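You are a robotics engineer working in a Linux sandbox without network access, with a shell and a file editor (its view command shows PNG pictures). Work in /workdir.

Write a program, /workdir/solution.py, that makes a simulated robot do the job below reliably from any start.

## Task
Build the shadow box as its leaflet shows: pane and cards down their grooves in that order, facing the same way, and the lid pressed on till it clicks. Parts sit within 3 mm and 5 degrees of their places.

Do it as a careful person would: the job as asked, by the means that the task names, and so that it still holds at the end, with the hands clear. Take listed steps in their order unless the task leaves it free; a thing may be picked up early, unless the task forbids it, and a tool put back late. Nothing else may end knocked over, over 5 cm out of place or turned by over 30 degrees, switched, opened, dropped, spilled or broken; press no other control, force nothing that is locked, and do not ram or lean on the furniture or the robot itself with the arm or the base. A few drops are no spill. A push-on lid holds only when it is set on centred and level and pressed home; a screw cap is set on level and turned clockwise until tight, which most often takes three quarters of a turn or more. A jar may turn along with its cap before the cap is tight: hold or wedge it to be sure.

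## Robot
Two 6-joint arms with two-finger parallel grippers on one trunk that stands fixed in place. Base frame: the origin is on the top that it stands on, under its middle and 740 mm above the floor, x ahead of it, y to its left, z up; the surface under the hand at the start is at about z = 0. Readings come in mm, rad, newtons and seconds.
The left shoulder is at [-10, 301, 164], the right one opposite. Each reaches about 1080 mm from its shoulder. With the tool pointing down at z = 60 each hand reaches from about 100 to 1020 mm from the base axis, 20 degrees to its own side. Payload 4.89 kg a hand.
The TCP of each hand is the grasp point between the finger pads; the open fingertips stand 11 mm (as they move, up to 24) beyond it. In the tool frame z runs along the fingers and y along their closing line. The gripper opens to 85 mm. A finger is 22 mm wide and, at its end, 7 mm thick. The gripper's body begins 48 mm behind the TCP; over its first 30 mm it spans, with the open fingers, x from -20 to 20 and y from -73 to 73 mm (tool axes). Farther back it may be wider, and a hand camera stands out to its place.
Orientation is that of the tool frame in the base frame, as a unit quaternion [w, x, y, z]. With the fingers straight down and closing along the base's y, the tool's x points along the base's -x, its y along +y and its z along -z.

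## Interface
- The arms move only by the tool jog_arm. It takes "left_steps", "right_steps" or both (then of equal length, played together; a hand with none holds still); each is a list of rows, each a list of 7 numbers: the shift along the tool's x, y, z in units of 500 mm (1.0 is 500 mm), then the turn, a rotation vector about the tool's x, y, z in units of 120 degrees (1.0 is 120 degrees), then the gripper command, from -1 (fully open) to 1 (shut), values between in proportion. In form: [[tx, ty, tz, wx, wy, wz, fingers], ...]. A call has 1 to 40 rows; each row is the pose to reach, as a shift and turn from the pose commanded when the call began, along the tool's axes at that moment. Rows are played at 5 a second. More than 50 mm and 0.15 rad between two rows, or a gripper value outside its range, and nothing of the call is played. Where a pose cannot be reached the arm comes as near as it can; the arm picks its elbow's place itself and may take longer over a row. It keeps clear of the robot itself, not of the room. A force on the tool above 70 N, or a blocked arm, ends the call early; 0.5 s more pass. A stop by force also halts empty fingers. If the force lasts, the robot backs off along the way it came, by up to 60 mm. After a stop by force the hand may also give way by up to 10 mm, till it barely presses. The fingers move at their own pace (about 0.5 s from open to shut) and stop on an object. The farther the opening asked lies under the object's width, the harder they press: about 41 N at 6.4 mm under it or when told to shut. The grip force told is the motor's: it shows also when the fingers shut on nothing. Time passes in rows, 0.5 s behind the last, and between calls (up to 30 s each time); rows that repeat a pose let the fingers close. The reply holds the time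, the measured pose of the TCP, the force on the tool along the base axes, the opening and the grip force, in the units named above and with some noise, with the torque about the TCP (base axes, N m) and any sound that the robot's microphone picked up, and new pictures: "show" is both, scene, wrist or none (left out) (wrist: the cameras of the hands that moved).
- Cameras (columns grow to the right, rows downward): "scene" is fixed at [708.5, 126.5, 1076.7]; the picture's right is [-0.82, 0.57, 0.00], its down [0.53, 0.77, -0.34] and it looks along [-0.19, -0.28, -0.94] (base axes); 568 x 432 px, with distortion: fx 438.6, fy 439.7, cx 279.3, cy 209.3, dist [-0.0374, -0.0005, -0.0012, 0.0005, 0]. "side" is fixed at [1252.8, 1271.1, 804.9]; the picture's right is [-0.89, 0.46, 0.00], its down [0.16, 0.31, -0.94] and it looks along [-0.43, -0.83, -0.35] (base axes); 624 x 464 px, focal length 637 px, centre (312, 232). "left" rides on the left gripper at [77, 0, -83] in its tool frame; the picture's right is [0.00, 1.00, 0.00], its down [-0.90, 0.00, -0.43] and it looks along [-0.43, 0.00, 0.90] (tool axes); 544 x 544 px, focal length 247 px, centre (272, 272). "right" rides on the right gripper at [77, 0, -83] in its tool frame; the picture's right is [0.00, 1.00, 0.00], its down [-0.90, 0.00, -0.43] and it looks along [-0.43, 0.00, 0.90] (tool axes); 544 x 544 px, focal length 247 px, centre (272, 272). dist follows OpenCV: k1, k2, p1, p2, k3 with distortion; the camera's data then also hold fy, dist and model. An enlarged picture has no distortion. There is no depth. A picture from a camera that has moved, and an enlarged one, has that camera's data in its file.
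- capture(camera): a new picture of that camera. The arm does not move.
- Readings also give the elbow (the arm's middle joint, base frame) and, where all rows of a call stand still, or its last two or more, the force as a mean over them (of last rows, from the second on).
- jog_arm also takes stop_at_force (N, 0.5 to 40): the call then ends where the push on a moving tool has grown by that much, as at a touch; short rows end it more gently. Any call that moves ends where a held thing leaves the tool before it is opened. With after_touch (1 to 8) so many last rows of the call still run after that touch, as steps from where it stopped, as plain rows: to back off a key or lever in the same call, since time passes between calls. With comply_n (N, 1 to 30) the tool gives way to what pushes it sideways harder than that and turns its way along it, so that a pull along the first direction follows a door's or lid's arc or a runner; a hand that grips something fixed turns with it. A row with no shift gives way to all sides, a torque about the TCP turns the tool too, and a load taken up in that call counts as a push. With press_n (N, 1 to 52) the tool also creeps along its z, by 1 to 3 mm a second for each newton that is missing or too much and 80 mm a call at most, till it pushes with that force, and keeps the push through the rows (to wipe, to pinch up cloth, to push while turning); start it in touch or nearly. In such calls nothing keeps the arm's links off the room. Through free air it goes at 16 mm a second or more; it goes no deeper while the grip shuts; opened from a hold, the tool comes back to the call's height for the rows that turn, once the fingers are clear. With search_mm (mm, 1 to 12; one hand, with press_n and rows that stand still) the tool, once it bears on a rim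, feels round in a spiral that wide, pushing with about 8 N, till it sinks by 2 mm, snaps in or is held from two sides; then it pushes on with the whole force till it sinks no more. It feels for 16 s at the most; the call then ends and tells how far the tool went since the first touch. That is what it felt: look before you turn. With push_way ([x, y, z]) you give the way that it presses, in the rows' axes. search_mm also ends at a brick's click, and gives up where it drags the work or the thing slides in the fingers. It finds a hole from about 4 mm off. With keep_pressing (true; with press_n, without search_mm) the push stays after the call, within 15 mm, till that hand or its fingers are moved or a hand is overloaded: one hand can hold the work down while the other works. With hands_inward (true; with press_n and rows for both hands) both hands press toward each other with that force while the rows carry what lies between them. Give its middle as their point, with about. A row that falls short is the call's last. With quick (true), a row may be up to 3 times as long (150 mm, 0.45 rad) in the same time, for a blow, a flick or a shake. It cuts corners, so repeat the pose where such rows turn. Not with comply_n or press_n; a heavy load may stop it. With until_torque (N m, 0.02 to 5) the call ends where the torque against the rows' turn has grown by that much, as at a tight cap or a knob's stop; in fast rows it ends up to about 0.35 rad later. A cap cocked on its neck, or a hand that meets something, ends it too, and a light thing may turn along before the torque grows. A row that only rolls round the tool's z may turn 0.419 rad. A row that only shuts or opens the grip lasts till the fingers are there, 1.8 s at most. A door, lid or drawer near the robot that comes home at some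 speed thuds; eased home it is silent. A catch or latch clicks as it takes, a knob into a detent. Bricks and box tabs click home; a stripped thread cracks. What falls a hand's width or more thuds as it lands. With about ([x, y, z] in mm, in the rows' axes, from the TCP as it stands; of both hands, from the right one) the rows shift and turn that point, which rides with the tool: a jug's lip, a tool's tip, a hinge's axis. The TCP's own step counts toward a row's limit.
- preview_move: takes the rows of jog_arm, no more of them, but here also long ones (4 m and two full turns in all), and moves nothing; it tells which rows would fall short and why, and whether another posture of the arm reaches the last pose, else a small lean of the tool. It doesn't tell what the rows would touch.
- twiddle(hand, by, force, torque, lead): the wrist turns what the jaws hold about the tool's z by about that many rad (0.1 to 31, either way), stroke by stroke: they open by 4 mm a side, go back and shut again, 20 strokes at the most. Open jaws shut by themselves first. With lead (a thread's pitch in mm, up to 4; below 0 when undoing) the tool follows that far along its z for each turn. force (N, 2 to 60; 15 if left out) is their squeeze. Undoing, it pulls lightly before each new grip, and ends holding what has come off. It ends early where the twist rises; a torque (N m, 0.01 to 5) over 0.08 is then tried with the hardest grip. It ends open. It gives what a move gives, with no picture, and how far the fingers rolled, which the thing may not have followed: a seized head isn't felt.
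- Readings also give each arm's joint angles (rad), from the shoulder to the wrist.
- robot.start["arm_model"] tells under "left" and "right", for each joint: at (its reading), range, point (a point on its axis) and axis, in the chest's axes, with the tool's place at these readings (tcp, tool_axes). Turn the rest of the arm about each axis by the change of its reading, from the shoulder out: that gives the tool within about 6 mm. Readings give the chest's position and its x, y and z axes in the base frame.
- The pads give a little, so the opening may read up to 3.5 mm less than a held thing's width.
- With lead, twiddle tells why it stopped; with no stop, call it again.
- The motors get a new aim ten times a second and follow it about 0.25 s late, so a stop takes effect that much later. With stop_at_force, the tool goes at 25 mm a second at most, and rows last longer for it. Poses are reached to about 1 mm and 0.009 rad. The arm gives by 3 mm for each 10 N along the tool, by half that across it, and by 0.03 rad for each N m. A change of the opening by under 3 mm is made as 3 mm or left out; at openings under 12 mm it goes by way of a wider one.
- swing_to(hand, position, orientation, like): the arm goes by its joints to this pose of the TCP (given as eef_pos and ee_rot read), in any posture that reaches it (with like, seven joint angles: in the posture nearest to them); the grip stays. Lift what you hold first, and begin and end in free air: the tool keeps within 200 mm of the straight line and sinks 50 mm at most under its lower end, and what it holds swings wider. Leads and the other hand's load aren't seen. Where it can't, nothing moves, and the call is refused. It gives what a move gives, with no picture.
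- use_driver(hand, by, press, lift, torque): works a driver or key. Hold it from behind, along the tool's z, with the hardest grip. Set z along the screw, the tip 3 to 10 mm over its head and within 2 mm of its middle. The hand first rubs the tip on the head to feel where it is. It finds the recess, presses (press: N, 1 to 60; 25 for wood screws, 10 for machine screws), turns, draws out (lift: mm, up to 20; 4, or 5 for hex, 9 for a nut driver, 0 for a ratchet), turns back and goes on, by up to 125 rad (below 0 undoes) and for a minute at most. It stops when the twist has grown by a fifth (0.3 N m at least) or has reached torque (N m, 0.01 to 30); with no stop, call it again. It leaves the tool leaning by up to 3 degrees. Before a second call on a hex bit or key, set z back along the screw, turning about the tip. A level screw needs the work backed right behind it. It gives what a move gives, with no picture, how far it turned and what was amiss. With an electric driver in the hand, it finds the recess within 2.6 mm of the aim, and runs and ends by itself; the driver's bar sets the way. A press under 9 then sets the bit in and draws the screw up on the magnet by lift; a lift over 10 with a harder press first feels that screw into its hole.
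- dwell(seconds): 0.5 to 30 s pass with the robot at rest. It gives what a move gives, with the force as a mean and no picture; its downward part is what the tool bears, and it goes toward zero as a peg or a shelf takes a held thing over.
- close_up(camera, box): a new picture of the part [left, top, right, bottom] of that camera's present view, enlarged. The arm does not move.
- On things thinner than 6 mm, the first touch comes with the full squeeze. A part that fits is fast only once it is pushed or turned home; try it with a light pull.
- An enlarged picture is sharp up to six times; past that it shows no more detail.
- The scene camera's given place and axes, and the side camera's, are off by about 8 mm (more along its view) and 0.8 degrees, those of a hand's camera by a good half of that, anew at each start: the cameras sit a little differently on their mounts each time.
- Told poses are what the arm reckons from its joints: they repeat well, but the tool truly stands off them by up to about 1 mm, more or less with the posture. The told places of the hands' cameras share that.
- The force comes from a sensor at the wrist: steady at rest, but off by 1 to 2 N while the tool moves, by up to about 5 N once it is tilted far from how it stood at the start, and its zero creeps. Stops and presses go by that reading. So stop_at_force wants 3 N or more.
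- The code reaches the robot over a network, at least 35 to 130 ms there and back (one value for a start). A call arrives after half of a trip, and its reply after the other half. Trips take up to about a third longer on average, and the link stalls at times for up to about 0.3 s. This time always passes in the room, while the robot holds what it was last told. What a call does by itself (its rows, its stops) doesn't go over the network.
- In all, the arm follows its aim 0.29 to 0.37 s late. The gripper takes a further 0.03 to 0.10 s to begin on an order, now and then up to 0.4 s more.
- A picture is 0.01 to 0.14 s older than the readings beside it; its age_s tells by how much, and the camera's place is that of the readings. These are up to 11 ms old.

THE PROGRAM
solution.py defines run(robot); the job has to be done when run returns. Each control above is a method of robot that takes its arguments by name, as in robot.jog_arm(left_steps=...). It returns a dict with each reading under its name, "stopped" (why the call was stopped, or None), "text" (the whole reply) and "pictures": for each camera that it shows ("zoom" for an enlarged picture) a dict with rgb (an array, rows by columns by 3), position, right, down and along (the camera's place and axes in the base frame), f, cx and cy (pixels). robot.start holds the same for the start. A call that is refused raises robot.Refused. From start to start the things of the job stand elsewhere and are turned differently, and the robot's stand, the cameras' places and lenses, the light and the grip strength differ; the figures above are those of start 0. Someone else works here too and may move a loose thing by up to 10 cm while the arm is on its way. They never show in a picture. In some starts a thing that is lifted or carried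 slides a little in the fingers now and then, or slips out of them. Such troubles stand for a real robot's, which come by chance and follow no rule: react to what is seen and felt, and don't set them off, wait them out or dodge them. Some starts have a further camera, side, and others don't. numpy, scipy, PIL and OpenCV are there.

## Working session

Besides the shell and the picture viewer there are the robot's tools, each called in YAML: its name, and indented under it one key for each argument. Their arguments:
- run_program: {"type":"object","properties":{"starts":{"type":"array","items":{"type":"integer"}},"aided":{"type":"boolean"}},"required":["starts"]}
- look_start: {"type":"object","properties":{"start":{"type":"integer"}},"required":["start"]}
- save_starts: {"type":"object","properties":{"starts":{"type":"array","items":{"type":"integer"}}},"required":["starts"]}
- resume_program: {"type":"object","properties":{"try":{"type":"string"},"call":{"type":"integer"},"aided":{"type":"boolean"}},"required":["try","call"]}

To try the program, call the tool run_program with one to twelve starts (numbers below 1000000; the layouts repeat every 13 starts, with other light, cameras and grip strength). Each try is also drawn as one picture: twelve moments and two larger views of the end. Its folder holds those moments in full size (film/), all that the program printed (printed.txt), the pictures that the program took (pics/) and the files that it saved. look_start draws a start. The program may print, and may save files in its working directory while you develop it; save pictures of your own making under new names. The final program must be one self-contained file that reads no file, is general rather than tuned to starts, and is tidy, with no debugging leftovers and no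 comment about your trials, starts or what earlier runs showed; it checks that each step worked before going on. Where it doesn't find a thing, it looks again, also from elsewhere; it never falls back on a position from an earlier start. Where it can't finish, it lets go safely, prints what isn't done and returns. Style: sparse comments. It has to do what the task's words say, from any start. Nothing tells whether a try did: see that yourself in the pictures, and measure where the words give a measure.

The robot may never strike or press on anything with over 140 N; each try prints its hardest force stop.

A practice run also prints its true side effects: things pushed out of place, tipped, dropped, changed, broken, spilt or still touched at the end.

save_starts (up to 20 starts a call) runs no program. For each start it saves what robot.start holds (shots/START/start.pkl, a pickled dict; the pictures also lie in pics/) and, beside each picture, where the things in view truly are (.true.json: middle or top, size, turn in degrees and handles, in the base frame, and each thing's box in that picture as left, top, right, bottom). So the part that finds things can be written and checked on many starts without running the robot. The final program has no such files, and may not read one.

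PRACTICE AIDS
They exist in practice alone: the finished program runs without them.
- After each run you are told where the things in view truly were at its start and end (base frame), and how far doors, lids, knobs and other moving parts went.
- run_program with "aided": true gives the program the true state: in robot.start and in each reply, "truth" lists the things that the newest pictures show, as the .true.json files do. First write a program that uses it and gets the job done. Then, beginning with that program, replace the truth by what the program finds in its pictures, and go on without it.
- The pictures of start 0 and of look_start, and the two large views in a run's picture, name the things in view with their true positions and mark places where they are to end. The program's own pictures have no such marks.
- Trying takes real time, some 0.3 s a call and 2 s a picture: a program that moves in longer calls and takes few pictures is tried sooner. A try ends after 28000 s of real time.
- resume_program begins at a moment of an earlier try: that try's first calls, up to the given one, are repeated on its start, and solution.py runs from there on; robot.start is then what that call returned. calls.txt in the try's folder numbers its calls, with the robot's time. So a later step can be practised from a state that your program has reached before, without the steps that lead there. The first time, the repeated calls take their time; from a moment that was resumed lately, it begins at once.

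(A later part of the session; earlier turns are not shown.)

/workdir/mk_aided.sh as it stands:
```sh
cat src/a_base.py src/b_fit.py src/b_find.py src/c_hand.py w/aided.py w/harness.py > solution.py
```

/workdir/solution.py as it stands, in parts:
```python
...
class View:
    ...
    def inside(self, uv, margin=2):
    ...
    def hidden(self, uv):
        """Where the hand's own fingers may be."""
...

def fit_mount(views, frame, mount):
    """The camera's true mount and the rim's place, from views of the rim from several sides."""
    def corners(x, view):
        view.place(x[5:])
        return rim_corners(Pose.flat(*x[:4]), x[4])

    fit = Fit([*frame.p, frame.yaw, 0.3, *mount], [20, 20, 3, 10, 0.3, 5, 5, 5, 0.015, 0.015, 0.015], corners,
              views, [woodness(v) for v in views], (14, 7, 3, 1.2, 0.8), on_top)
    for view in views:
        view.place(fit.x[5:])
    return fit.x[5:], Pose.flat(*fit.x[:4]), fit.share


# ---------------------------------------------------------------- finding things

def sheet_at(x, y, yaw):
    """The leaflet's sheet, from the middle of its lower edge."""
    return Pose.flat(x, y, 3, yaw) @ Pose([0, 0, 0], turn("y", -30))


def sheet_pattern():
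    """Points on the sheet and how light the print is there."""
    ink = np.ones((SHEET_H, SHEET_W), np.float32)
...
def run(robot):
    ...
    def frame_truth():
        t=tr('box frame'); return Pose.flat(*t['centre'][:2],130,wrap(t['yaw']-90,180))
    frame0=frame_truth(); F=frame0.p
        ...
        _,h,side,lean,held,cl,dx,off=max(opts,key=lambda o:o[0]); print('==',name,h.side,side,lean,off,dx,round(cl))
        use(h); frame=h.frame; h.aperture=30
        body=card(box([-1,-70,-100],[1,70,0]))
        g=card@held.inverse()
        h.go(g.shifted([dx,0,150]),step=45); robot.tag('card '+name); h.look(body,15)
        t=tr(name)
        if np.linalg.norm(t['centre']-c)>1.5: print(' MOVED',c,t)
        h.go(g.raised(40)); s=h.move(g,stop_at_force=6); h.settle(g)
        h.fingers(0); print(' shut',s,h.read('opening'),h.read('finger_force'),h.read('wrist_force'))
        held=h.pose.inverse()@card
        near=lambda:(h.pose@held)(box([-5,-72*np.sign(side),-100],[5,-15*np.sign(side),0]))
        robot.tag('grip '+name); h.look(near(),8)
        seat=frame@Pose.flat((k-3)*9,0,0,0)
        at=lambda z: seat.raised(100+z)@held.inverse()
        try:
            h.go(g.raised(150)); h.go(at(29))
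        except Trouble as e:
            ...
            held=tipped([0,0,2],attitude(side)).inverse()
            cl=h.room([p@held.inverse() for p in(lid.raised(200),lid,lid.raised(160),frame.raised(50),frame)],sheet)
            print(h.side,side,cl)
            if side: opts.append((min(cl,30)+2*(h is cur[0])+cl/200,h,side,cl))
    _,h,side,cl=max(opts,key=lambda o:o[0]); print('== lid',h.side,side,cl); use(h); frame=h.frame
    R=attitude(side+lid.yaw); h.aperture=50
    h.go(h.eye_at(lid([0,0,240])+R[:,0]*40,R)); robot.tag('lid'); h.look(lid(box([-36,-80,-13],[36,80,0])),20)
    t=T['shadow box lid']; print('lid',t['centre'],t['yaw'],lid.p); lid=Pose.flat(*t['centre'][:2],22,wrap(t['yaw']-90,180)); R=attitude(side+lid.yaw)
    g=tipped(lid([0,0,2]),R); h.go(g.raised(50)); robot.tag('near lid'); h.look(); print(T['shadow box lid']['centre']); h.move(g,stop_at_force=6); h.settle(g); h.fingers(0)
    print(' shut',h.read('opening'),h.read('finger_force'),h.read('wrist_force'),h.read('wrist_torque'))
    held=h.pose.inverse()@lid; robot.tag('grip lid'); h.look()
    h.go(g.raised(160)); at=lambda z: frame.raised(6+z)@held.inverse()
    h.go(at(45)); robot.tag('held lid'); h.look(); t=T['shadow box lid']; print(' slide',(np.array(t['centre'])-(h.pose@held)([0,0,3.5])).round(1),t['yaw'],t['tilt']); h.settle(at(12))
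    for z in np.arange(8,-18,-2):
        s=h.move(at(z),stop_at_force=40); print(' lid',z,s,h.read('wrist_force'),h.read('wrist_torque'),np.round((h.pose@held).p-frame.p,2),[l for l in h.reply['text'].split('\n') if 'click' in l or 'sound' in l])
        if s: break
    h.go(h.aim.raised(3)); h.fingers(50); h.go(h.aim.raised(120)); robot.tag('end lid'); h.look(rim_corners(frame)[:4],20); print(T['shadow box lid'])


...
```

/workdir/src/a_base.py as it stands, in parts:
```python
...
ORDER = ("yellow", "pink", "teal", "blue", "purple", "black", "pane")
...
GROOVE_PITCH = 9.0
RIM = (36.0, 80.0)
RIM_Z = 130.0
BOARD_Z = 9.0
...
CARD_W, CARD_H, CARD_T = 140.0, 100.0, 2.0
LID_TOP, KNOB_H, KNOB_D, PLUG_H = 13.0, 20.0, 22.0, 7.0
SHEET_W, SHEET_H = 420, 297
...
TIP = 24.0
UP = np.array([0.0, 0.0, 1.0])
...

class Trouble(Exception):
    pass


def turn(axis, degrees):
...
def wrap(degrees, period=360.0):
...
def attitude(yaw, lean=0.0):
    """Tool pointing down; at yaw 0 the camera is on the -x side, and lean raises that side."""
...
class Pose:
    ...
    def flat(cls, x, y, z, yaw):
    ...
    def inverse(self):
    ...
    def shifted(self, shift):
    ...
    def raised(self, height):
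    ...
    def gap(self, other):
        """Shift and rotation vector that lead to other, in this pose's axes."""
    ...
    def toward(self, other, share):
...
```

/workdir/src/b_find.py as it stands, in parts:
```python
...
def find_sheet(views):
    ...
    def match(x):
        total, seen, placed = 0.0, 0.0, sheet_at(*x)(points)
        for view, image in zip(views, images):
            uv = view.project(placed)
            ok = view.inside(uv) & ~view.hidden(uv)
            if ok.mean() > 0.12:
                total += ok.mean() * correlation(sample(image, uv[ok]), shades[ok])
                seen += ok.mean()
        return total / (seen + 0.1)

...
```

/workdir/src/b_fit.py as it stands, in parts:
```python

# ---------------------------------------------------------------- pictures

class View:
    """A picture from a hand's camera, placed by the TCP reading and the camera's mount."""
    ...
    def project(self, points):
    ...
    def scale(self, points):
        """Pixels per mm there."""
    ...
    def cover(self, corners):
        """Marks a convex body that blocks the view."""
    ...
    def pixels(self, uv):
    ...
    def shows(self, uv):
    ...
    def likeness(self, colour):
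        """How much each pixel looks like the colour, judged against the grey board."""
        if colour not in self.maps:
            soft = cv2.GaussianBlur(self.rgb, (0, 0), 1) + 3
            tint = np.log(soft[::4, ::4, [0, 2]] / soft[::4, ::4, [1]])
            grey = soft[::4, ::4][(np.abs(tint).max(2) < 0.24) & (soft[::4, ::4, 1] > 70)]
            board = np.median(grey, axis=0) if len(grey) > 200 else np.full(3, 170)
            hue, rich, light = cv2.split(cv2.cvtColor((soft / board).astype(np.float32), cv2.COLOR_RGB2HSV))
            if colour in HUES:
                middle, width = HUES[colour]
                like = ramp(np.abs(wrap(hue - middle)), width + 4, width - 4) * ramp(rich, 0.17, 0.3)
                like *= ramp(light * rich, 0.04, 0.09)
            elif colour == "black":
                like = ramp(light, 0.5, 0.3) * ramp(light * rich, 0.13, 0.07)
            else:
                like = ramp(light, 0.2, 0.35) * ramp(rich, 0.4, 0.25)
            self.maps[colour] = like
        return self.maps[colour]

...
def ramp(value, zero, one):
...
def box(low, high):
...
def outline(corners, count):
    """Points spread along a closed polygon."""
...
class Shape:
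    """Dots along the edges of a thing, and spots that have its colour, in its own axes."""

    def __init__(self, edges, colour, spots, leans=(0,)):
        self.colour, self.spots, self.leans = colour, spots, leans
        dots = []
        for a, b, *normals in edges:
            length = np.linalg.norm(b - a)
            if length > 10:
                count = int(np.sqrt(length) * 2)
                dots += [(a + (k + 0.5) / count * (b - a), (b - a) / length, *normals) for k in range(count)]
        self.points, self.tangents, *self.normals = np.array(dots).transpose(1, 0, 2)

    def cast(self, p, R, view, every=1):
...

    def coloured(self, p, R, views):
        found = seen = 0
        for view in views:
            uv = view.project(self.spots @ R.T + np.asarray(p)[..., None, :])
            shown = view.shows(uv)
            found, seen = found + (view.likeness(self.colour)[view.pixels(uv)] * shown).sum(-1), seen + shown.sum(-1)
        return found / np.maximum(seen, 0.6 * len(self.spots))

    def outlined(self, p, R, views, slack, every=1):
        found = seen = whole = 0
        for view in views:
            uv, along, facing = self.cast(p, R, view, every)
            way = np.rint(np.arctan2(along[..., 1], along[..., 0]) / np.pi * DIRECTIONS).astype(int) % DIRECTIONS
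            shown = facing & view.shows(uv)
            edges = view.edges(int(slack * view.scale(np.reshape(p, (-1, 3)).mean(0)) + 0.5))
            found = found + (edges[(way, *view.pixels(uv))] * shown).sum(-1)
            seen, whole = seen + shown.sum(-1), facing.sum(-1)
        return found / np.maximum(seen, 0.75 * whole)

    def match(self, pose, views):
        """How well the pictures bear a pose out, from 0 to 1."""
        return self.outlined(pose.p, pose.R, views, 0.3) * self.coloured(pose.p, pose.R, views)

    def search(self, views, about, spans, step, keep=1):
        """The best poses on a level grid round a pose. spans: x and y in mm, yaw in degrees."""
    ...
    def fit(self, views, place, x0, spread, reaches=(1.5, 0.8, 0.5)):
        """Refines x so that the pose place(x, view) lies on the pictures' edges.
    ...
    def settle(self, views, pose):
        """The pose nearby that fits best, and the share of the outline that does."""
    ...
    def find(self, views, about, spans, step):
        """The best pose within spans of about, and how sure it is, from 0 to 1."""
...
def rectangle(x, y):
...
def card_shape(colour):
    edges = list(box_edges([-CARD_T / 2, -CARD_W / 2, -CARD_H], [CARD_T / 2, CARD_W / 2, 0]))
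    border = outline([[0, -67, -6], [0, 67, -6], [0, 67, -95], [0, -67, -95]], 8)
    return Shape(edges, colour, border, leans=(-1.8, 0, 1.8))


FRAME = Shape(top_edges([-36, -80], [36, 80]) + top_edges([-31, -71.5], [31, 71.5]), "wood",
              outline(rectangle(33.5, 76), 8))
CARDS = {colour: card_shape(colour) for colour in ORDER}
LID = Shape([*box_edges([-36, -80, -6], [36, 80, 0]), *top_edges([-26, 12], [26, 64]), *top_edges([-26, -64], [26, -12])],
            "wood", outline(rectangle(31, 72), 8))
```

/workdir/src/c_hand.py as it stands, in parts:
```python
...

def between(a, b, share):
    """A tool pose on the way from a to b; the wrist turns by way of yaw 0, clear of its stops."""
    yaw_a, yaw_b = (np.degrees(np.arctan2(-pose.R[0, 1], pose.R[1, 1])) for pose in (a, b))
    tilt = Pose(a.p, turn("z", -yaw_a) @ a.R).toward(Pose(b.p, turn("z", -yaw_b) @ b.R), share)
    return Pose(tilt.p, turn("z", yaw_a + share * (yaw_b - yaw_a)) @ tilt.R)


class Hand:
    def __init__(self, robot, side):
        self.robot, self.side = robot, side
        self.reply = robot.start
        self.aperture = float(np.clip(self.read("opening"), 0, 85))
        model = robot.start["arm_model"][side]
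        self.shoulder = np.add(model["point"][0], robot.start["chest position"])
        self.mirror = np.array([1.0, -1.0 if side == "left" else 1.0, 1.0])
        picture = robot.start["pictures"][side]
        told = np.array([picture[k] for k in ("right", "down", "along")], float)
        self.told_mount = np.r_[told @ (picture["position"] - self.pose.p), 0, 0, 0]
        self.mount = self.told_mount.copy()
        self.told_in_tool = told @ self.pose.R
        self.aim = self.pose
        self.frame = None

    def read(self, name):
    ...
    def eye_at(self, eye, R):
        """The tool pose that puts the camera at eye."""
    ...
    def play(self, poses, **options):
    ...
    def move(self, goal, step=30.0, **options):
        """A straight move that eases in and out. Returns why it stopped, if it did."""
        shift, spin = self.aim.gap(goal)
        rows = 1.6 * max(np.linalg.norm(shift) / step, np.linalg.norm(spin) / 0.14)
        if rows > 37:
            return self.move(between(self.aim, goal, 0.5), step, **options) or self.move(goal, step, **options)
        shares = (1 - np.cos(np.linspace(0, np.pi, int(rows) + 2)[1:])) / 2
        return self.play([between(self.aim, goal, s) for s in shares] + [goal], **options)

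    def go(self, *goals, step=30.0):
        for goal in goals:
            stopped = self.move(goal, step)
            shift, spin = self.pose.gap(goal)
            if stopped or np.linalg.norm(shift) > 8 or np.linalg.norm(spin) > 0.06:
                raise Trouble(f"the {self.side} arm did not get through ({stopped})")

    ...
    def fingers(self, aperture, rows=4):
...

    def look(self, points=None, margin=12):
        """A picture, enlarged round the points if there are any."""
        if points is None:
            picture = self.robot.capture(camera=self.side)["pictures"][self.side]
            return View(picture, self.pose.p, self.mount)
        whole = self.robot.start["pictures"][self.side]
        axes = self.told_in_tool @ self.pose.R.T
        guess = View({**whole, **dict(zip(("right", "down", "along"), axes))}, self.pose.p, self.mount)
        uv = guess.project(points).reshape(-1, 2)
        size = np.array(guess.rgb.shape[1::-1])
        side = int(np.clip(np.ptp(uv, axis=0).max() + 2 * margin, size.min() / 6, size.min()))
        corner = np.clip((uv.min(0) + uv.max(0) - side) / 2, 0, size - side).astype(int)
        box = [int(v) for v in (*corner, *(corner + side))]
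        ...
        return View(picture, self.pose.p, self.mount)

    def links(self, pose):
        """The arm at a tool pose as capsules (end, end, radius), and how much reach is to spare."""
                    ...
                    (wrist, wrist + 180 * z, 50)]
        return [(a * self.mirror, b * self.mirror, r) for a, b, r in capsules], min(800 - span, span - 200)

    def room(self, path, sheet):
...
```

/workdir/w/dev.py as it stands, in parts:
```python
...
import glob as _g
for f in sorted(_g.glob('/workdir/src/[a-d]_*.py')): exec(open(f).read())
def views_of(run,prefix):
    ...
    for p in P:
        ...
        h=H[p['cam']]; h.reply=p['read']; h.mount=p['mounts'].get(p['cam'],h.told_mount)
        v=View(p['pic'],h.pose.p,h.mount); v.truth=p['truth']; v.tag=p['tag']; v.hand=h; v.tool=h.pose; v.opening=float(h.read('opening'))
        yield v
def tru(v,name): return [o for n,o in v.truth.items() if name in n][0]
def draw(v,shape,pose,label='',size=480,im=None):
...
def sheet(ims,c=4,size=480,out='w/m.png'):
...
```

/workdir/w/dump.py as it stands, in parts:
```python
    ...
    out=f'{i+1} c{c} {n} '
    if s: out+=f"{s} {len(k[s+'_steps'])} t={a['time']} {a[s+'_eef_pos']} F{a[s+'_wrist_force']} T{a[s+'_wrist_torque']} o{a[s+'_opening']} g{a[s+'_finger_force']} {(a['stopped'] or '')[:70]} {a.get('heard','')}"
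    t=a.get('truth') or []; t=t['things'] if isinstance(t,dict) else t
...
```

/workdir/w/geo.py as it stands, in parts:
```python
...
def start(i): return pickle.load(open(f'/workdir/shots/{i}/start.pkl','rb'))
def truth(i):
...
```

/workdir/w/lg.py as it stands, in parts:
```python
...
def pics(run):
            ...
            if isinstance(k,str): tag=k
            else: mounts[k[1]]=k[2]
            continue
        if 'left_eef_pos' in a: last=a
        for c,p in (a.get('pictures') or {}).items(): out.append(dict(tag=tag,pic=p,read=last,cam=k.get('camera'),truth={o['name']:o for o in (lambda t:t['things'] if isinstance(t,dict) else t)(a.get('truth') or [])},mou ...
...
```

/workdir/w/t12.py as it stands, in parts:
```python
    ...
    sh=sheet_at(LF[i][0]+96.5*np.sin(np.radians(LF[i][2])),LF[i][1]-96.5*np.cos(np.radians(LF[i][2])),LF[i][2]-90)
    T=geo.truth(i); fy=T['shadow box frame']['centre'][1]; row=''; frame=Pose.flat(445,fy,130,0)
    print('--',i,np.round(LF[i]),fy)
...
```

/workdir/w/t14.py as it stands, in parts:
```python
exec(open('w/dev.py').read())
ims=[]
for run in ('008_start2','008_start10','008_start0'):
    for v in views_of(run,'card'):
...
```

```bash
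cd /workdir && python3 - <<'E'
s=open('src/a_base.py').read()
import re
s=re.sub(r'HUES = .*\n','''# Hue, its tolerance and the least saturation.
HUES = dict(wood=(28, 19, 0.2), yellow=(49, 19, 0.45), pink=(345, 25, 0.17), teal=(165, 28, 0.2),
            blue=(222, 22, 0.25), purple=(282, 30, 0.2))
''',s)
s=s.replace("LID_TOP, KNOB_H, KNOB_D, PLUG_H = 13.0, 20.0, 22.0, 7.0","LID_H, LID_T, KNOB_H, KNOB_D = 12.0, 6.0, 20.0, 22.0")
s=s.replace("class Trouble(Exception):\n    pass\n",'''class Trouble(Exception):
    pass
''')
open('src/a_base.py','w').write(s)
s=open('src/b_fit.py').read()
s=s.replace('''                middle, width = HUES[colour]
                like = ramp(np.abs(wrap(hue - middle)), width + 4, width - 4) * ramp(rich, 0.17, 0.3)
''','''                middle, width, least = HUES[colour]
                like = ramp(np.abs(wrap(hue - middle)), width + 4, width - 4) * ramp(rich, least, least + 0.12)
''')
s=s.replace('''    def match(self, pose, views):
        """How well the pictures bear a pose out, from 0 to 1."""
        return self.outlined(pose.p, pose.R, views, 0.3) * self.coloured(pose.p, pose.R, views)

''','')
open('src/b_fit.py','w').write(s)

s=open('src/b_find.py').read()
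s=s.replace("ok = view.inside(uv) & ~view.hidden(uv)","ok = view.shows(uv)")
s+='''

def fit_mount(views, frame, mount):
    """The camera's true mount and the frame's pose, from pictures of the rim from several sides."""
    def place(x, view):
        view.place(x[4:])
        return Pose.flat(*x[:4])

    def misses(x):
        found = [(view.project(place(x, view)(RIM)) - uv) / view.scale(frame.p) for view, uv in zip(views, corners)]
        return np.r_[np.ravel(found), 0.3 * (x - x0) / spread]

    x0 = np.r_[frame.p, frame.yaw, mount]
    spread = np.array([20, 20, 3, 10, 5, 5, 5, 0.015, 0.015, 0.015])
    corners = []
    for view in views:
        rough = [FRAME.find([view.place(mount)], frame.raised(dz), (24, 24, 6), 3) for dz in (-8, 0, 8)]
        corners.append(view.project(max(rough, key=lambda pair: pair[1])[0](RIM)))
    x = least_squares(misses, x0, x_scale=spread, loss="soft_l1", f_scale=0.5).x
    x, share = FRAME.fit(views, place, x, spread)
    return x[4:], Pose.flat(*x[:4]), share
'''
open('src/b_find.py','w').write(s)
s=open('src/a_base.py').read()
s=s.replace("RIM = (36.0, 80.0)\n","RIM = np.array([[-36, -80, 0], [-36, 80, 0], [36, 80, 0], [36, -80, 0]], float)\n")
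open('src/a_base.py','w').write(s)

s=open('src/c_hand.py').read()
old=s[s.index('def between('):s.index('class Hand')]
s=s.replace(old,'''def heading(pose):
    return np.degrees(np.arctan2(-pose.R[0, 1], pose.R[1, 1]))


def between(a, b, share):
    """A tool pose on the way from a to b; the wrist turns by way of yaw 0, clear of its stops."""
    yaw_a, yaw_b = heading(a), heading(b)
    tilt = Pose(a.p, turn("z", -yaw_a) @ a.R).toward(Pose(b.p, turn("z", -yaw_b) @ b.R), share)
    return Pose(tilt.p, turn("z", yaw_a + share * (yaw_b - yaw_a)) @ tilt.R)


def tipped(point, R):
    """The tool pose with its shut fingertips at a point."""
    return Pose(np.asarray(point, float) - TIP * R[:, 2], R)


''')
s=s.replace("        self.frame = None\n","        self.calibrated = False\n")
s=s.replace('''        shift, spin = self.aim.gap(goal)
        rows = 1.6 * max(np.linalg.norm(shift) / step, np.linalg.norm(spin) / 0.14)
''','''        shift, spin = self.aim.gap(between(self.aim, goal, 0.25))
        rows = 6.4 * max(np.linalg.norm(shift) / step, np.linalg.norm(spin) / 0.14)
''')
s=s.replace('''    def go(self, *goals, step=30.0):''','''    def creep(self, goal, step, force):
        """Steady small steps that end at a touch. Returns why they stopped, if they did."""
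        rows = int(np.clip(np.ceil(np.linalg.norm(goal.p - self.aim.p) / step), 1, 39))
        return self.play([self.aim.toward(goal, k / rows) for k in range(1, rows + 1)] + [goal], stop_at_force=force)

    def go(self, *goals, step=30.0):''')
old=s[s.index('    def look('):s.index('    def links(')]
s=s.replace(old,'''    def view(self, picture):
        view, inner = View(picture, self.pose.p, self.mount), float(self.read("opening")) / 2
        tip = TIP - 13 * (inner / 42.5) ** 2
        for side in (np.array([1, 1, 1]), np.array([1, -1, 1])):
            view.cover(self.pose(side * box([-13, inner - 1, -20], [13, inner + 12, tip + 1])))
            view.cover(self.pose(side * box([-19, inner, -60], [19, inner + 26, tip - 32])))
            view.cover(self.pose(side * box([-24, 0, -70], [24, 72, -42])))
        return view

    def look(self, points=None, margin=12):
        """A picture, enlarged round the points if there are any."""
        if points is None:
            return self.view(self.robot.capture(camera=self.side)["pictures"][self.side])
        whole = self.robot.start["pictures"][self.side]
        axes = self.told_in_tool @ self.pose.R.T
        guess = View({**whole, **dict(zip(("right", "down", "along"), axes))}, self.pose.p, self.mount)
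        uv = np.clip(guess.project(points).reshape(-1, 2), 0, guess.size)
        side = int(np.clip(np.ptp(uv, axis=0).max() + 2 * margin, guess.size.min() / 6, guess.size.min()))
        corner = np.clip((uv.min(0) + uv.max(0) - side) / 2, 0, guess.size - side).astype(int)
        part = [int(v) for v in (*corner, *(corner + side))]
        return self.view(self.robot.close_up(camera=self.side, box=part)["pictures"]["zoom"])

''')
s=s.replace('''        return [(a * self.mirror, b * self.mirror, r) for a, b, r in capsules], min(800 - span, span - 200)
''','''        roll = pan - self.mirror[1] * np.radians(heading(pose))
        spare = min(800 - span, span - 200, 200 * (3.0 - abs(roll)))
        return [(a * self.mirror, b * self.mirror, r) for a, b, r in capsules], spare
''')
open('src/c_hand.py','w').write(s)
E
cat > src/d_job.py <<'E'


# ---------------------------------------------------------------- the job

class Job:
    def __init__(self, robot):
        self.hands = [Hand(robot, side) for side in ("left", "right")]
        self.views = [hand.view(robot.start["pictures"][hand.side]) for hand in self.hands]
        self.hand = self.sheet = self.frame = None

    def find_leaflet(self):
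        self.sheet, sure = find_sheet(self.views)
        if sure < 0.45:
            raise Trouble("the leaflet was not found")

    def use(self, hand):
        """Gives the room over the board to one hand."""
        if hand is not self.hand:
            other, = (h for h in self.hands if h is not hand)
            other.go(Pose([240, -270 * other.mirror[1], 640], attitude(0)), step=48)
            self.hand = hand

    def travel(self, goal):
        """To a pose above everything on the board, clear of the leaflet."""
        hand = self.hand
        high = max(hand.aim.p[2], goal.p[2], 330)
        hub = Pose([420, 0.5 * (hand.aim.p[1] + goal.p[1]), high], attitude(0))
        ways = [goal], [hub, goal]
        hand.go(*max(ways, key=lambda way: min(hand.room([hand.aim, *way], self.sheet), 10)), step=45)

    def survey(self, turn_of):
        """New pictures of the whole board, each turn from another place."""
        middle = self.frame.p[1] if self.frame else 0
        if self.hand is None:
            self.use(self.hands[int(middle < 0)])
        x, aside, z, lean = LOOKOUTS[turn_of]
        own = -self.hand.mirror[1]
        y = own * max(own * middle + aside, -40)
        self.travel(self.hand.eye_at(np.array([x, y, z]), attitude(0, lean)))
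        self.views = [self.hand.look(box([330, middle + dy - 110, BOARD_Z], [620, middle + dy + 110, RIM_Z]))
                      for dy in (-220, 0, 220)]

    def locate(self, shape, z, yaws):
        """Roughly where a thing stands on the board, or None."""
        for turn_of in range(len(LOOKOUTS) + 1):
            if self.views:
                pose, sure = shape.find(self.views, Pose.flat(480, 0, z, 0), (200, 440, yaws), 4)
                if sure > 0.33:
                    return pose
            if turn_of < len(LOOKOUTS):
                self.survey(turn_of)
        return None

    def calibrate(self):
        hand = self.hand
        for _ in range(3):
            if hand.calibrated:
                return
            views = []
            for yaw, lean, height, aside in ((90, 0, 150, 25), (90, 25, 220, 0), (-90, 0, 220, 15), (-90, 25, 160, 0)):
                eye = self.frame.raised(height).p + aside * attitude(yaw)[:, 0]
                self.travel(hand.eye_at(eye, attitude(yaw, lean)))
                views.append(hand.look(self.frame(RIM), 28))
            mount, frame, sure = fit_mount(views, self.frame, hand.mount)
            if sure > 0.65:
                hand.mount, hand.calibrated, self.frame = mount, True, frame
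            else:
                self.views = []
                self.find_frame()
        if not hand.calibrated:
            raise Trouble("the frame could not be measured")

    def find_frame(self):
        frame = self.locate(FRAME, RIM_Z, 45)
        if frame is None:
            raise Trouble("the frame was not found")
        self.frame = frame

    def see_frame(self, cover=None):
        """Measures the frame from above. Returns whether it stands where it was thought to."""
        for points, spans, step in ((self.frame(RIM), (10, 10, 5), 1.5), (None, (130, 130, 45), 4)):
            view = self.hand.look(points, 16)
            if cover is not None:
                view.cover(cover)
            frame, sure = FRAME.find([view], self.frame, spans, step)
            if sure > 0.55:
                stayed = np.linalg.norm(frame(RIM) - self.frame(RIM), axis=1).max() < 8 and points is not None
                self.frame = frame
                return stayed
        self.views = []
        self.find_frame()
        return False

    def choose(self, holds, path):
        """Takes the hand and the hold that leave most room along the path of a thing."""
        def worth(option):
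            hand, (held, cost) = option
            room = hand.room([pose @ held.inverse() for pose in path], self.sheet)
            return min(room, 30) + room / 200 + 2 * (hand is self.hand) - cost

        hand, (held, _) = max(product(self.hands, holds), key=worth)
        self.use(hand)
        self.calibrate()
        return hand, held

    def seat(self, groove):
        """Where a card's top edge is when it is flush with the rim over its groove."""
        return self.frame @ Pose.flat((groove - 3) * GROOVE_PITCH, 0, 0, 0)

    def pick_card(self, groove):
        """Returns the card's pose in the tool's axes once it is in the fingers, else None."""
        shape = CARDS[ORDER[groove]]
        card = self.locate(shape, BOARD_Z + CARD_H, 8)
        if card is None:
            raise Trouble(f"the {ORDER[groove]} piece was not found")
        card = Pose.flat(*card.p[:2], BOARD_Z + CARD_H, card.yaw)
        holds = [(tipped(aside * attitude(yaw)[:, 0] - 27 * UP, attitude(yaw, lean)).inverse(), cost)
                 for yaw in (90, -90) for lean, aside, cost in ((-10, 0, 0), (-20, 0, 3), (-20, 25, 8))]
        over, seat = np.array([-55, 0, 150]), self.seat(groove)
        hand, held = self.choose(holds, [seat.raised(130), card.shifted(over), card, card.raised(150),
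                                         seat.raised(130), seat.raised(30)])
        hand.aperture = 30
        self.travel(card.shifted(over) @ held.inverse())
        view = hand.look(card(box([-8, -80, -CARD_H], [8, 80, 0])))
        card, sure = shape.find([view], card, (18, 18, 5), 1.5)
        if sure < 0.55:
            self.views = []
            return None
        card = Pose.flat(*card([0, 0, -85])[:2], BOARD_Z + CARD_H, card.yaw)
        grasp = card @ held.inverse()
        hand.go(grasp.raised(38))
        if hand.move(grasp, stop_at_force=5):
            hand.go(grasp.raised(150))
            self.views = []
            return None
        hand.settle(grasp)
        hand.fingers(0)
        return hand.pose.inverse() @ card

    def put_card(self, groove, held):
        hand = self.hand

        def at(height):
            return self.seat(groove).raised(CARD_H + height) @ held.inverse()

        hand.go(hand.aim.raised(152))
        for _ in range(4):
            hand.go(at(31))
            if self.see_frame((hand.pose @ held)(box([-3, -75, -CARD_H - 10], [3, 75, 0]))):
                break
        hand.settle(at(14), held([0, 0, -CARD_H]))
        if hand.creep(at(-14), 1.2, 4):
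            raise Trouble("hit the rim")
        lowest = hand.aim(box([-11, 0, TIP], [11, 0, TIP]))[:, 2].min()
        hand.move(hand.aim.raised(self.frame.p[2] + 2 - lowest), stop_at_force=10)
        hand.fingers(14)
        hand.go(hand.aim.raised(40))
        hand.aperture = 30
        hand.go(at(10).shifted(self.frame.R[:, 0] * (3 - groove) * 5))
        self.see_frame()

    def fit_card(self, groove):
        for _ in range(4):
            held = self.pick_card(groove)
            if held is None:
                continue
            try:
                return self.put_card(groove, held)
            except Trouble:
                if self.hand.read("opening") > 0.8:
                    raise
                self.hand.fingers(30)
                self.hand.go(self.hand.aim.raised(max(0, 260 - self.hand.aim.p[2])))
                self.views = []

    def fit_lid(self):
        self.views = []
        lid = self.locate(LID, BOARD_Z + LID_H, 90)
        holds = [(tipped(2 * UP, attitude(yaw)).inverse(), 0) for yaw in (90, -90)]
        hand, held = self.choose(holds, [self.frame.raised(130), lid.raised(150), lid, lid.raised(160),
                                         self.frame.raised(50), self.frame])
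        hand.aperture = 50
        self.travel(lid.raised(150) @ held.inverse())
        for height in (150, 60):
            hand.go(lid.raised(height) @ held.inverse())
            lid, sure = LID.find([hand.look(lid(RIM), 25)], lid, (24, 24, 8), 3)
        lid = Pose.flat(*lid.p[:2], BOARD_Z + LID_H, lid.yaw)
        grasp = lid @ held.inverse()
        hand.go(grasp.raised(28))
        hand.move(grasp, stop_at_force=5)
        hand.settle(grasp)
        hand.fingers(0)
        held = hand.pose.inverse() @ lid
        LID.find([hand.look()], lid, (3, 3, 2), 1.5)

        def at(height):
            return self.frame.raised(LID_T + height) @ held.inverse()

        hand.go(grasp.raised(160), at(45).shifted([0, 0, 0]))
        view = hand.look()
        LID.find([view], hand.pose @ held, (3, 3, 2), 1.5)
        FRAME.find([view], self.frame, (8, 8, 4), 1.5)
        hand.settle(at(14))
        for z in np.arange(8, -18, -2):
            if hand.move(at(z), stop_at_force=40):
                break
        hand.go(hand.aim.raised(3))
        hand.fingers(50)
        hand.go(hand.aim.raised(120))
        LID.find([hand.look(self.frame(RIM), 20)], self.frame.raised(LID_T), (8, 8, 4), 1.5)


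LOOKOUTS = [(210, 0, 480, -20), (380, 120, 480, -5), (300, -100, 420, -15)]


def run(robot):
    job = Job(robot)
    job.find_leaflet()
    job.find_frame()
    job.views = []
    for groove in range(len(ORDER)):
        job.fit_card(groove)
    job.fit_lid()
E
cat > w/harness.py <<'E'


# ---- practice harness
import pickle as _pk, sys as _sys
np.set_printoptions(precision=1,suppress=True,linewidth=200)
class _Log:
    def __init__(s, robot):
        s._r=robot; s.start=robot.start; s.Refused=robot.Refused; s.log=[]; s.truth={}; s._t(robot.start); s.n=0
    def _t(s,r):
        t=r.get('truth') or []
        for o in (t['things'] if isinstance(t,dict) else t):
            old=s.truth.get(o['name']); s.truth[o['name']]=o
            if old and any(k in o['name'] for k in('frame','leaflet','board')) and np.linalg.norm(np.subtract(old['centre'],o['centre']))>2.5: print('   [moved]',s.n,o['name'],old['centre'],o['centre'],o['yaw'])
            elif old and abs(old['centre'][2]-o['centre'][2])<2 and o['centre'][2]<65 and np.linalg.norm(np.subtract(old['centre'],o['centre']))>2.5: print('   [moved]',s.n,o['name'],old['centre'],o['centre'],o['yaw'])
    def __getattr__(s,name):
        f=getattr(s._r,name)
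        def call(**k):
            r=f(**k); s.n+=1; s._t(r); s.log.append((name,k,r))
            if r.get('stopped'):
                side='left' if 'left_steps' in k else 'right'
                print('   [stop]',s.n,r['stopped'][:75],r.get(side+'_eef_pos'),r.get(side+'_wrist_force'),r.get(side+'_wrist_torque'))
            if r.get('heard'): print('   [heard]',s.n,r['heard'])
            return r
        return call
    def tag(s,t): s.log.append(('tag',t,None))
_R=[None]
def _truth(key):
    return next((o for n,o in _R[0].truth.items() if key in n),None)
def _wrap(cls,name,after=None,before=None):
    f=getattr(cls,name,None)
    if f is None: return
    def g(self,*a,**k):
        if before: before(self,*a,**k)
        r=f(self,*a,**k)
        if after: after(self,r,*a,**k)
        return r
    setattr(cls,name,g)
_part=['']
def _before_look(h,*a,**k):
    _R[0].tag(('mount',h.side,h.mount.copy())); _R[0].tag(_sys._getframe(2).f_code.co_name.replace('<listcomp>','survey')+' '+_part[0])
_wrap(Hand,'look',before=_before_look)
def _after_find(sh,r,views,about,spans,step,*a,**k):
    who=_sys._getframe(2).f_code.co_name
    if who in('fit_mount','<listcomp>'): return
    pose,sure=r[:2]; key='box frame' if sh is FRAME else 'box lid' if sh is LID else sh.colour; t=_truth(key); extra=''
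    if t:
        c=pose([0,0,-60 if sh is FRAME else 4.5 if sh is LID else -50]); extra=f"err {c-t['centre']} {wrap(pose.yaw-t['yaw']+90,180):.1f} tilt {t['tilt']}"
    print(f'  {_R[0].n} {who} {key} {pose.p} {pose.yaw:.1f} sure {sure:.2f} {extra}')
_wrap(Shape,'find',_after_find)
_wrap(Job,'choose',lambda j,r,*a:print('  chose',r[0].side,round(heading(r[1].inverse())),r[1].inverse().p,'room',round(r[0].room([p@r[1].inverse() for p in a[1]],j.sheet))))
def _bf(j,g): _part[0]=ORDER[g]; print('==',ORDER[g],_R[0].n)
def _af(j,r,g):
    t=_truth(ORDER[g]); f=_truth('box frame')
    if t: print('  end',np.subtract(t['centre'],f['centre']),t['yaw'],t['tilt'])
_wrap(Job,'fit_card',_af,_bf)
def _bl(j): _part[0]='lid'; print('== lid',_R[0].n)
_wrap(Job,'fit_lid',None,_bl)
_fm=fit_mount
def fit_mount(views,frame,mount):
    r=_fm(views,frame,mount); d=r[0]-mount; print('  mount',d[:3],np.degrees(d[3:]),r[1].p,round(r[1].yaw,2),round(r[2],2)); return r
def _creep(h,*a,**k):
    L=_sys._getframe(2).f_locals; t=_truth(_part[0] if _part[0]!='lid' else 'box lid')
    if t and 'held' in L: print('  slide',t['centre']-(h.pose@L['held'])([0,0,-50 if _part[0]!='lid' else 4.5]),'tilt',t['tilt'],'grip',h.read('finger_force'))
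_wrap(Hand,'creep',before=_creep)
_run=run
def run(robot):
    r=_R[0]=_Log(robot)
    try: _run(r)
    finally:
        for n,k,a in r.log:
            for p in ((a or {}).get('pictures') or {}).values():
                if not isinstance(p['rgb'],bytes): p['rgb']=cv2.imencode('.png',np.asarray(p['rgb']))[1].tobytes()
        _pk.dump((robot.start,r.log),open('log.pkl','wb'))
E
echo 'cat src/a_base.py src/b_fit.py src/b_find.py src/c_hand.py src/d_job.py w/harness.py > solution.py' > mk_aided.sh; sh mk_aided.sh
sed -i "s/for f in sorted(_g.glob('\/workdir\/src\/\[a-d\]_\*.py')): exec(open(f).read())/for f in ('a_base','b_fit','b_find','c_hand','d_job'): exec(open(f'\/workdir\/src\/{f}.py').read())/; s/v=View(p\['pic'\],h.pose.p,h.mount);/v=h.view(p['pic']);/" w/dev.py
sed -i "s/else: mounts\[k\[1\]\]=k\[2\]/else: mounts={**mounts,k[1]:k[2]}/" w/lg.py
cat > w/t15.py <<'E'
exec(open('w/dev.py').read())
import geo
ims=[]
for i in range(13):
    class R: start=geo.start(i)
    j=Job(R); t=time.time(); sh,s=find_sheet(j.views); f,sure=FRAME.find(j.views,Pose.flat(480,0,130,0),(200,440,45),4)
    print(i,sh.p,round(s,2),f.p,round(f.yaw,1),round(sure,2),geo.truth(i)['shadow box frame']['centre'],round(time.time()-t,1))
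for run in('008_start2','008_start0'):
    vs=list(views_of(run,'cal'))[:4]; h=vs[0].hand; t=time.time()
    m,f,s=fit_mount(vs,Pose.flat(452,tru(vs[0],'box frame')['centre'][1]-6,130,1),h.told_mount); print((m-h.told_mount)[:3],np.degrees(m[3:]),f.p,f.yaw,s,time.time()-t)
for v in [next(views_of('008_start10',t)) for t in('over','near lid','grip lid','card pink','held blue')]:
    im=v.rgb[...,::-1].astype(np.uint8).copy(); im[...,1][v.covered>0]=120; ims.append(im)
sheet(ims,5,350)
E
python3 w/t15.py
```

```text
0 [271.85 -22.93   3.  ] 0.86 [443.39 -63.87 124.79] -0.1 0.33 [445.0, -50.0, 70.0] 7.3
1 [ 280.39 -114.66    3.  ] 0.7 [631.97 304.3  132.03] -0.2 0.4 [445.0, -50.0, 70.0] 7.0
2 [ 281.43 -115.22    3.  ] 0.76 [ 443.56 -104.01  130.86] 0.2 0.32 [445.0, -100.0, 70.0] 7.1
3 [270.27   0.96   3.  ] 0.72 [439.27 100.72 131.51] -0.2 0.35 [445.0, 100.0, 70.0] 7.2
4 [287.48  76.06   3.  ] 0.79 [443.67  46.64 131.08] -0.0 0.37 [445.0, 50.0, 70.0] 7.3
5 [260.09  15.28   3.  ] 0.78 [436.21  99.12 127.73] 0.1 0.39 [445.0, 100.0, 70.0] 7.6
6 [278.11 -19.34   3.  ] 0.79 [442.09   0.75 132.1 ] -0.1 0.39 [445.0, 0.0, 70.0] 6.4
7 [257.13  -1.76   3.  ] 0.82 [443.93 -47.19 129.98] -0.2 0.36 [445.0, -50.0, 70.0] 7.0
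8 [280.94 105.57   3.  ] 0.7 [642.54 407.73 127.78] 0.2 0.34 [445.0, 50.0, 70.0] 6.4
9 [265.14 -41.76   3.  ] 0.77 [440.51 -12.25 124.87] -0.4 0.34 [445.0, 0.0, 70.0] 7.1
10 [269.6   23.92   3.  ] 0.78 [438.86  99.1  134.05] 0.2 0.26 [445.0, 100.0, 70.0] 6.5
11 [279.08 -55.9    3.  ] 0.78 [ 626.11 -342.74  130.81] 0.3 0.33 [445.0, 50.0, 70.0] 6.0
12 [270.48 -74.14   3.  ] 0.84 [626.23 295.26 133.62] 0.0 0.38 [445.0, -100.0, 70.0] 7.1
[ 1.96 -2.53  8.29] [-0.13 -0.08  0.03] [ 444.39 -100.44  130.22] 0.06662775833373048 0.9549393414211439 3.2113025188446045
[  1.49 -15.82   5.75] [-2.55  0.08  0.74] [445.43 -51.7  119.43] -0.4397894282710056 0.6750418760469011 2.9707045555114746
```

View /workdir/w/m.png

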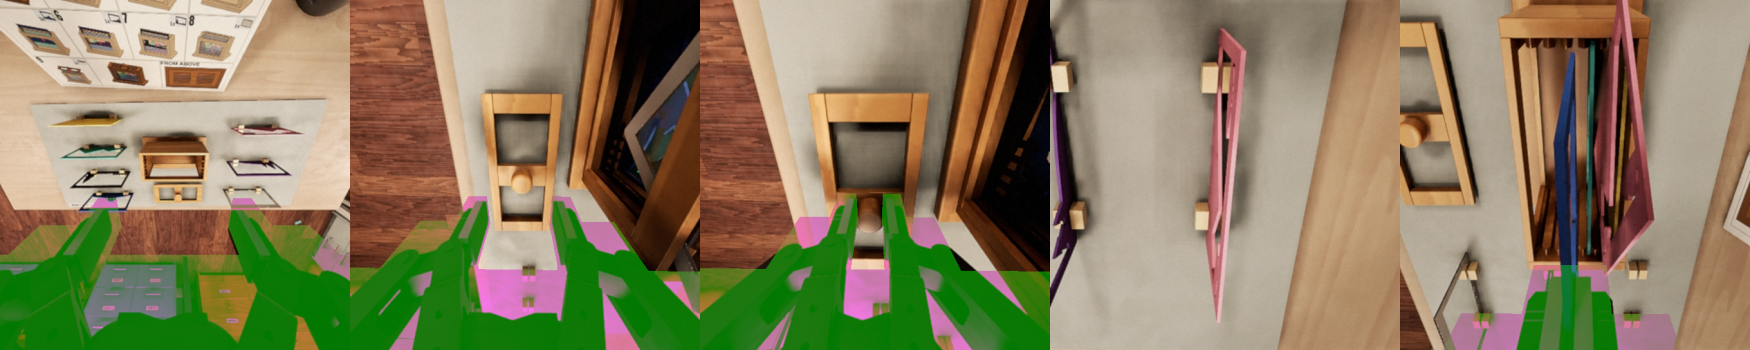

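```bash
cd /workdir && python3 - <<'E'
s=open('src/b_fit.py').read()
s=s.replace('''    """Dots along the edges of a thing, and spots that have its colour, in its own axes."""

    def __init__(self, edges, colour, spots, leans=(0,)):
        self.colour, self.spots, self.leans = colour, spots, leans
''','''    """Dots along the edges of a thing, spots that have its colour and spots beside it, in its own axes."""

    def __init__(self, edges, colour, spots, beside=None, leans=(0,)):
        self.colour, self.spots, self.beside, self.leans = colour, spots, beside, leans
''')
old=s[s.index('    def coloured('):s.index('    def outlined(')]
s=s.replace(old,'''    def coloured(self, p, R, views):
        def share(spots, least):
            found = seen = 0
            for view in views:
                uv = view.project(spots @ R.T + np.asarray(p)[..., None, :])
                shown = view.shows(uv)
                found = found + (view.likeness(self.colour)[view.pixels(uv)] * shown).sum(-1)
                seen = seen + shown.sum(-1)
            return found / np.maximum(seen, least)

        apart = 1 if self.beside is None else ramp(share(self.beside, 1), 0.95, 0.7)
        return share(self.spots, 0.6 * len(self.spots)) * apart

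''')
s=s.replace('''    return Shape(edges, colour, border, leans=(-1.8, 0, 1.8))''','''    beside = outline([[0, -90, 20], [0, 90, 20], [0, 90, -100], [0, -90, -100]], 4)
    return Shape(edges, colour, border, None if colour == "pane" else beside, leans=(-1.8, 0, 1.8))''')
s=s.replace("outline(rectangle(33.5, 76), 8))","outline(rectangle(33.5, 76), 8), outline(rectangle(52, 100), 5))")
s=s.replace('''"wood", outline(rectangle(31, 72), 8))''','''"wood", outline(rectangle(31, 72), 8), np.r_[outline(rectangle(48, 92), 4), outline(rectangle(10, 40), 1)[::2]])''')
open('src/b_fit.py','w').write(s)
s=open('src/b_find.py').read()
s=s.replace('''        rough = [FRAME.find([view.place(mount)], frame.raised(dz), (24, 24, 6), 3) for dz in (-8, 0, 8)]
        corners.append(view.project(max(rough, key=lambda pair: pair[1])[0](RIM)))
''','''        rough, _ = FRAME.find([view.place(mount)], frame, (27, 27, 6), 3)
        closer = [FRAME.find([view], rough.raised(dz), (12, 12, 2), 1.5) for dz in range(-12, 13, 4)]
        corners.append(view.project(max(closer, key=lambda pair: pair[1])[0](RIM)))
''')
open('src/b_find.py','w').write(s)
E
cat > w/t15.py <<'E'
exec(open('w/dev.py').read())
import geo
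ims=[]
for i in range(13):
    class R: start=geo.start(i)
    j=Job(R); t=time.time(); f,sure=FRAME.find(j.views,Pose.flat(480,0,130,0),(200,440,45),4)
    print(i,f.p,round(f.yaw,1),round(sure,2),geo.truth(i)['shadow box frame']['centre'],round(time.time()-t,1))
for run in('008_start2','008_start0','008_start10','007_start1'):
  A=list(views_of(run,'cal'))
  for vs in(A[:4],A[4:]):
    if not vs: continue
    h=vs[0].hand; t=time.time()
    m,f,s=fit_mount(vs,Pose.flat(452,tru(vs[0],'box frame')['centre'][1]-6,130,1),h.told_mount); print((m-h.told_mount)[:3],np.degrees(m[3:]),f.p,f.yaw,s,time.time()-t)
E
python3 w/t15.py
```

```text
0 [443.39 -63.87 124.79] -0.1 0.33 [445.0, -50.0, 70.0] 8.2
1 [631.97 304.3  132.03] -0.2 0.4 [445.0, -50.0, 70.0] 7.7
2 [ 443.56 -104.01  130.86] 0.2 0.32 [445.0, -100.0, 70.0] 8.0
3 [ 627.17 -253.99  126.38] -0.2 0.46 [445.0, 100.0, 70.0] 8.1
4 [443.67  46.64 131.08] -0.0 0.37 [445.0, 50.0, 70.0] 8.2
5 [436.21  99.12 127.73] 0.1 0.39 [445.0, 100.0, 70.0] 8.5
6 [442.09   0.75 132.1 ] -0.1 0.39 [445.0, 0.0, 70.0] 7.9
7 [443.93 -47.19 129.98] -0.2 0.36 [445.0, -50.0, 70.0] 7.7
8 [ 634.96 -370.01  129.04] -0.5 0.43 [445.0, 50.0, 70.0] 7.7
9 [440.51 -12.25 124.87] -0.4 0.34 [445.0, 0.0, 70.0] 8.0
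10 [438.86  99.1  134.05] 0.2 0.26 [445.0, 100.0, 70.0] 8.3
11 [ 626.11 -342.74  130.81] 0.3 0.33 [445.0, 50.0, 70.0] 8.6
12 [626.23 295.26 133.62] 0.0 0.38 [445.0, -100.0, 70.0] 8.4
[ 1.96 -2.52  8.28] [-0.13 -0.07  0.03] [ 444.39 -100.44  130.23] 0.06993217397851442 0.9532062391681109 7.689151287078857
[  1.49 -15.82   5.75] [-2.55  0.08  0.74] [445.43 -51.69 119.43] -0.44029665117649863 0.6750418760469011 7.002003192901611
[ 1.82 -2.28 -3.61] [-0.07  0.54 -0.14] [444.7  -50.26 129.5 ] -0.017254162969430407 0.6412337662337663 6.868378400802612
[  4.17 -14.64  11.89] [-2.23 -0.34  0.3 ] [444.99  98.27 119.05] 0.07475151460286694 0.6807432432432432 7.02970814704895
[-1.94 -0.1   6.76] [ 0.12  0.23 -0.03] [444.88  99.25 129.53] 0.10450353873744052 0.8060200668896321 6.895822763442993
[-4.29  2.22  6.06] [ 0.28  0.51 -0.42] [444.76 -50.28 129.67] 0.16876024341555748 0.9530201342281879 7.943788766860962
```

```bash
cd /workdir && python3 - <<'E'
s=open('src/b_fit.py').read()
s=s.replace('''        apart = 1 if self.beside is None else ramp(share(self.beside, 1), 0.95, 0.7)
        return share(self.spots, 0.6 * len(self.spots)) * apart
''','''        own = share(self.spots, 0.6 * len(self.spots))
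        return own if self.beside is None else own * ramp(own - share(self.beside, 1), 0, 0.3)
''')
open('src/b_fit.py','w').write(s)
s=open('src/a_base.py').read()
s=s.replace("wood=(28, 19, 0.2)","wood=(35, 16, 0.25)")
open('src/a_base.py','w').write(s)
E
cat > w/t16.py <<'E'
exec(open('w/dev.py').read())
ims=[]
for run in('008_start0','008_start10'):
  for v in list(views_of(run,'cal'))[:4]:
    h=v.hand; frame=Pose.flat(452,tru(v,'box frame')['centre'][1]-6,130,1)
    rough,s=FRAME.find([v.place(h.told_mount)], frame, (27, 27, 6), 3); print('rough',rough.p,s)
    c=[FRAME.find([v], rough.raised(dz), (12, 12, 2), 1.5) for dz in range(-12, 13, 4)]
    print([(a.p.round(1).tolist(),round(float(b),2)) for a,b in c])
    ims.append(draw(v,FRAME,max(c,key=lambda p:p[1])[0]))
sheet(ims)
E
python3 w/t16.py; python3 w/t15.py | head -13
```

```text
rough [447.29 -47.4  128.6 ] 0.8718851425811013
[([450.0, -50.8, 117.7], 0.76), ([449.4, -50.0, 120.2], 0.76), ([447.3, -47.4, 128.6], 0.88), ([447.3, -47.4, 128.6], 0.87), ([447.3, -55.7, 128.6], 0.75), ([444.6, -62.7, 138.4], 0.52), ([444.7, -59.9, 138.6], 0.47)]
rough [447.47 -48.21 127.82] 0.8299729669210058
[([445.7, -52.2, 114.9], 0.71), ([446.2, -51.1, 118.6], 0.68), ([447.5, -48.3, 127.6], 0.82), ([447.5, -48.2, 127.7], 0.82), ([447.5, -48.2, 127.9], 0.82), ([447.5, -48.2, 128.0], 0.8), ([445.6, -44.4, 140.0], 0.34)]
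rough [442.95 -53.   128.47] 0.8687409143172552
[([441.0, -58.1, 115.9], 0.66), ([441.6, -56.3, 120.3], 0.67), ([443.0, -53.0, 128.4], 0.86), ([443.0, -53.0, 128.4], 0.87), ([442.9, -53.0, 128.5], 0.89), ([442.9, -52.8, 128.8], 0.82), ([441.3, -47.9, 140.1], 0.34)]
rough [443.22 -60.68 127.87] 0.8191812925437877
[([445.7, -55.2, 116.0], 0.72), ([441.4, -47.9, 118.8], 0.66), ([443.2, -52.1, 127.6], 0.83), ([443.2, -60.7, 127.8], 0.82), ([443.2, -60.7, 127.9], 0.82), ([445.7, -65.7, 138.7], 0.54), ([445.7, -65.7, 138.8], 0.53)]
rough [448.32  99.92 133.76] 0.9270413140561949
[([451.2, 96.1, 123.0], 0.81), ([451.2, 96.2, 123.1], 0.81), ([448.3, 99.9, 133.8], 0.93), ([448.3, 99.9, 133.8], 0.93), ([448.3, 99.9, 133.8], 0.92), ([445.6, 84.7, 143.3], 0.56), ([445.7, 93.2, 143.4], 0.52)]
rough [448.07 102.11 133.07] 0.873170767517761
[([445.8, 107.9, 117.2], 0.75), ([446.7, 99.1, 123.8], 0.7), ([448.1, 102.1, 133.1], 0.87), ([448.1, 102.1, 133.1], 0.87), ([448.1, 102.1, 133.2], 0.86), ([448.1, 102.2, 133.4], 0.83), ([446.2, 106.2, 144.3], 0.36)]
rough [441.83  99.14 133.52] 0.8875090703574532
[([439.2, 92.9, 118.3], 0.71), ([440.6, 95.9, 125.8], 0.68), ([441.8, 99.1, 133.5], 0.88), ([441.8, 99.1, 133.6], 0.88), ([441.8, 99.2, 133.7], 0.89), ([441.8, 99.3, 133.9], 0.88), ([440.4, 104.2, 144.8], 0.36)]
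rough [441.27  96.94 133.11] 0.8688813381286326
[([438.4, 93.7, 122.0], 0.71), ([438.4, 93.7, 122.1], 0.71), ([441.3, 96.9, 133.1], 0.87), ([441.3, 88.5, 133.1], 0.86), ([441.3, 96.9, 133.2], 0.86), ([443.9, 83.7, 143.5], 0.54), ([439.2, 91.0, 143.8], 0.48)]
0 [443.39 -63.89 124.77] -0.1 0.31 [445.0, -50.0, 70.0] 5.7
1 [448.34 -60.01 131.  ] 0.2 0.3 [445.0, -50.0, 70.0] 5.6
2 [ 443.56 -104.01  130.85] 0.2 0.28 [445.0, -100.0, 70.0] 5.7
3 [439.27 100.72 131.51] -0.2 0.33 [445.0, 100.0, 70.0] 5.3
4 [443.67  46.63 131.07] -0.0 0.34 [445.0, 50.0, 70.0] 5.2
5 [436.21  99.12 127.72] 0.1 0.35 [445.0, 100.0, 70.0] 4.9
6 [442.04  -7.75 132.24] -0.1 0.38 [445.0, 0.0, 70.0] 4.8
7 [439.29 -56.47 128.89] -0.1 0.35 [445.0, -50.0, 70.0] 5.1
8 [443.29  87.01 129.69] 0.3 0.27 [445.0, 50.0, 70.0] 5.3
9 [440.51 -12.25 124.87] -0.4 0.32 [445.0, 0.0, 70.0] 5.3
10 [439.26  95.05 128.71] 0.1 0.25 [445.0, 100.0, 70.0] 5.4
11 [438.63  61.87 128.55] 0.3 0.27 [445.0, 50.0, 70.0] 5.5
12 [ 442.25 -105.17  129.69] -0.1 0.3 [445.0, -100.0, 70.0] 5.4
```

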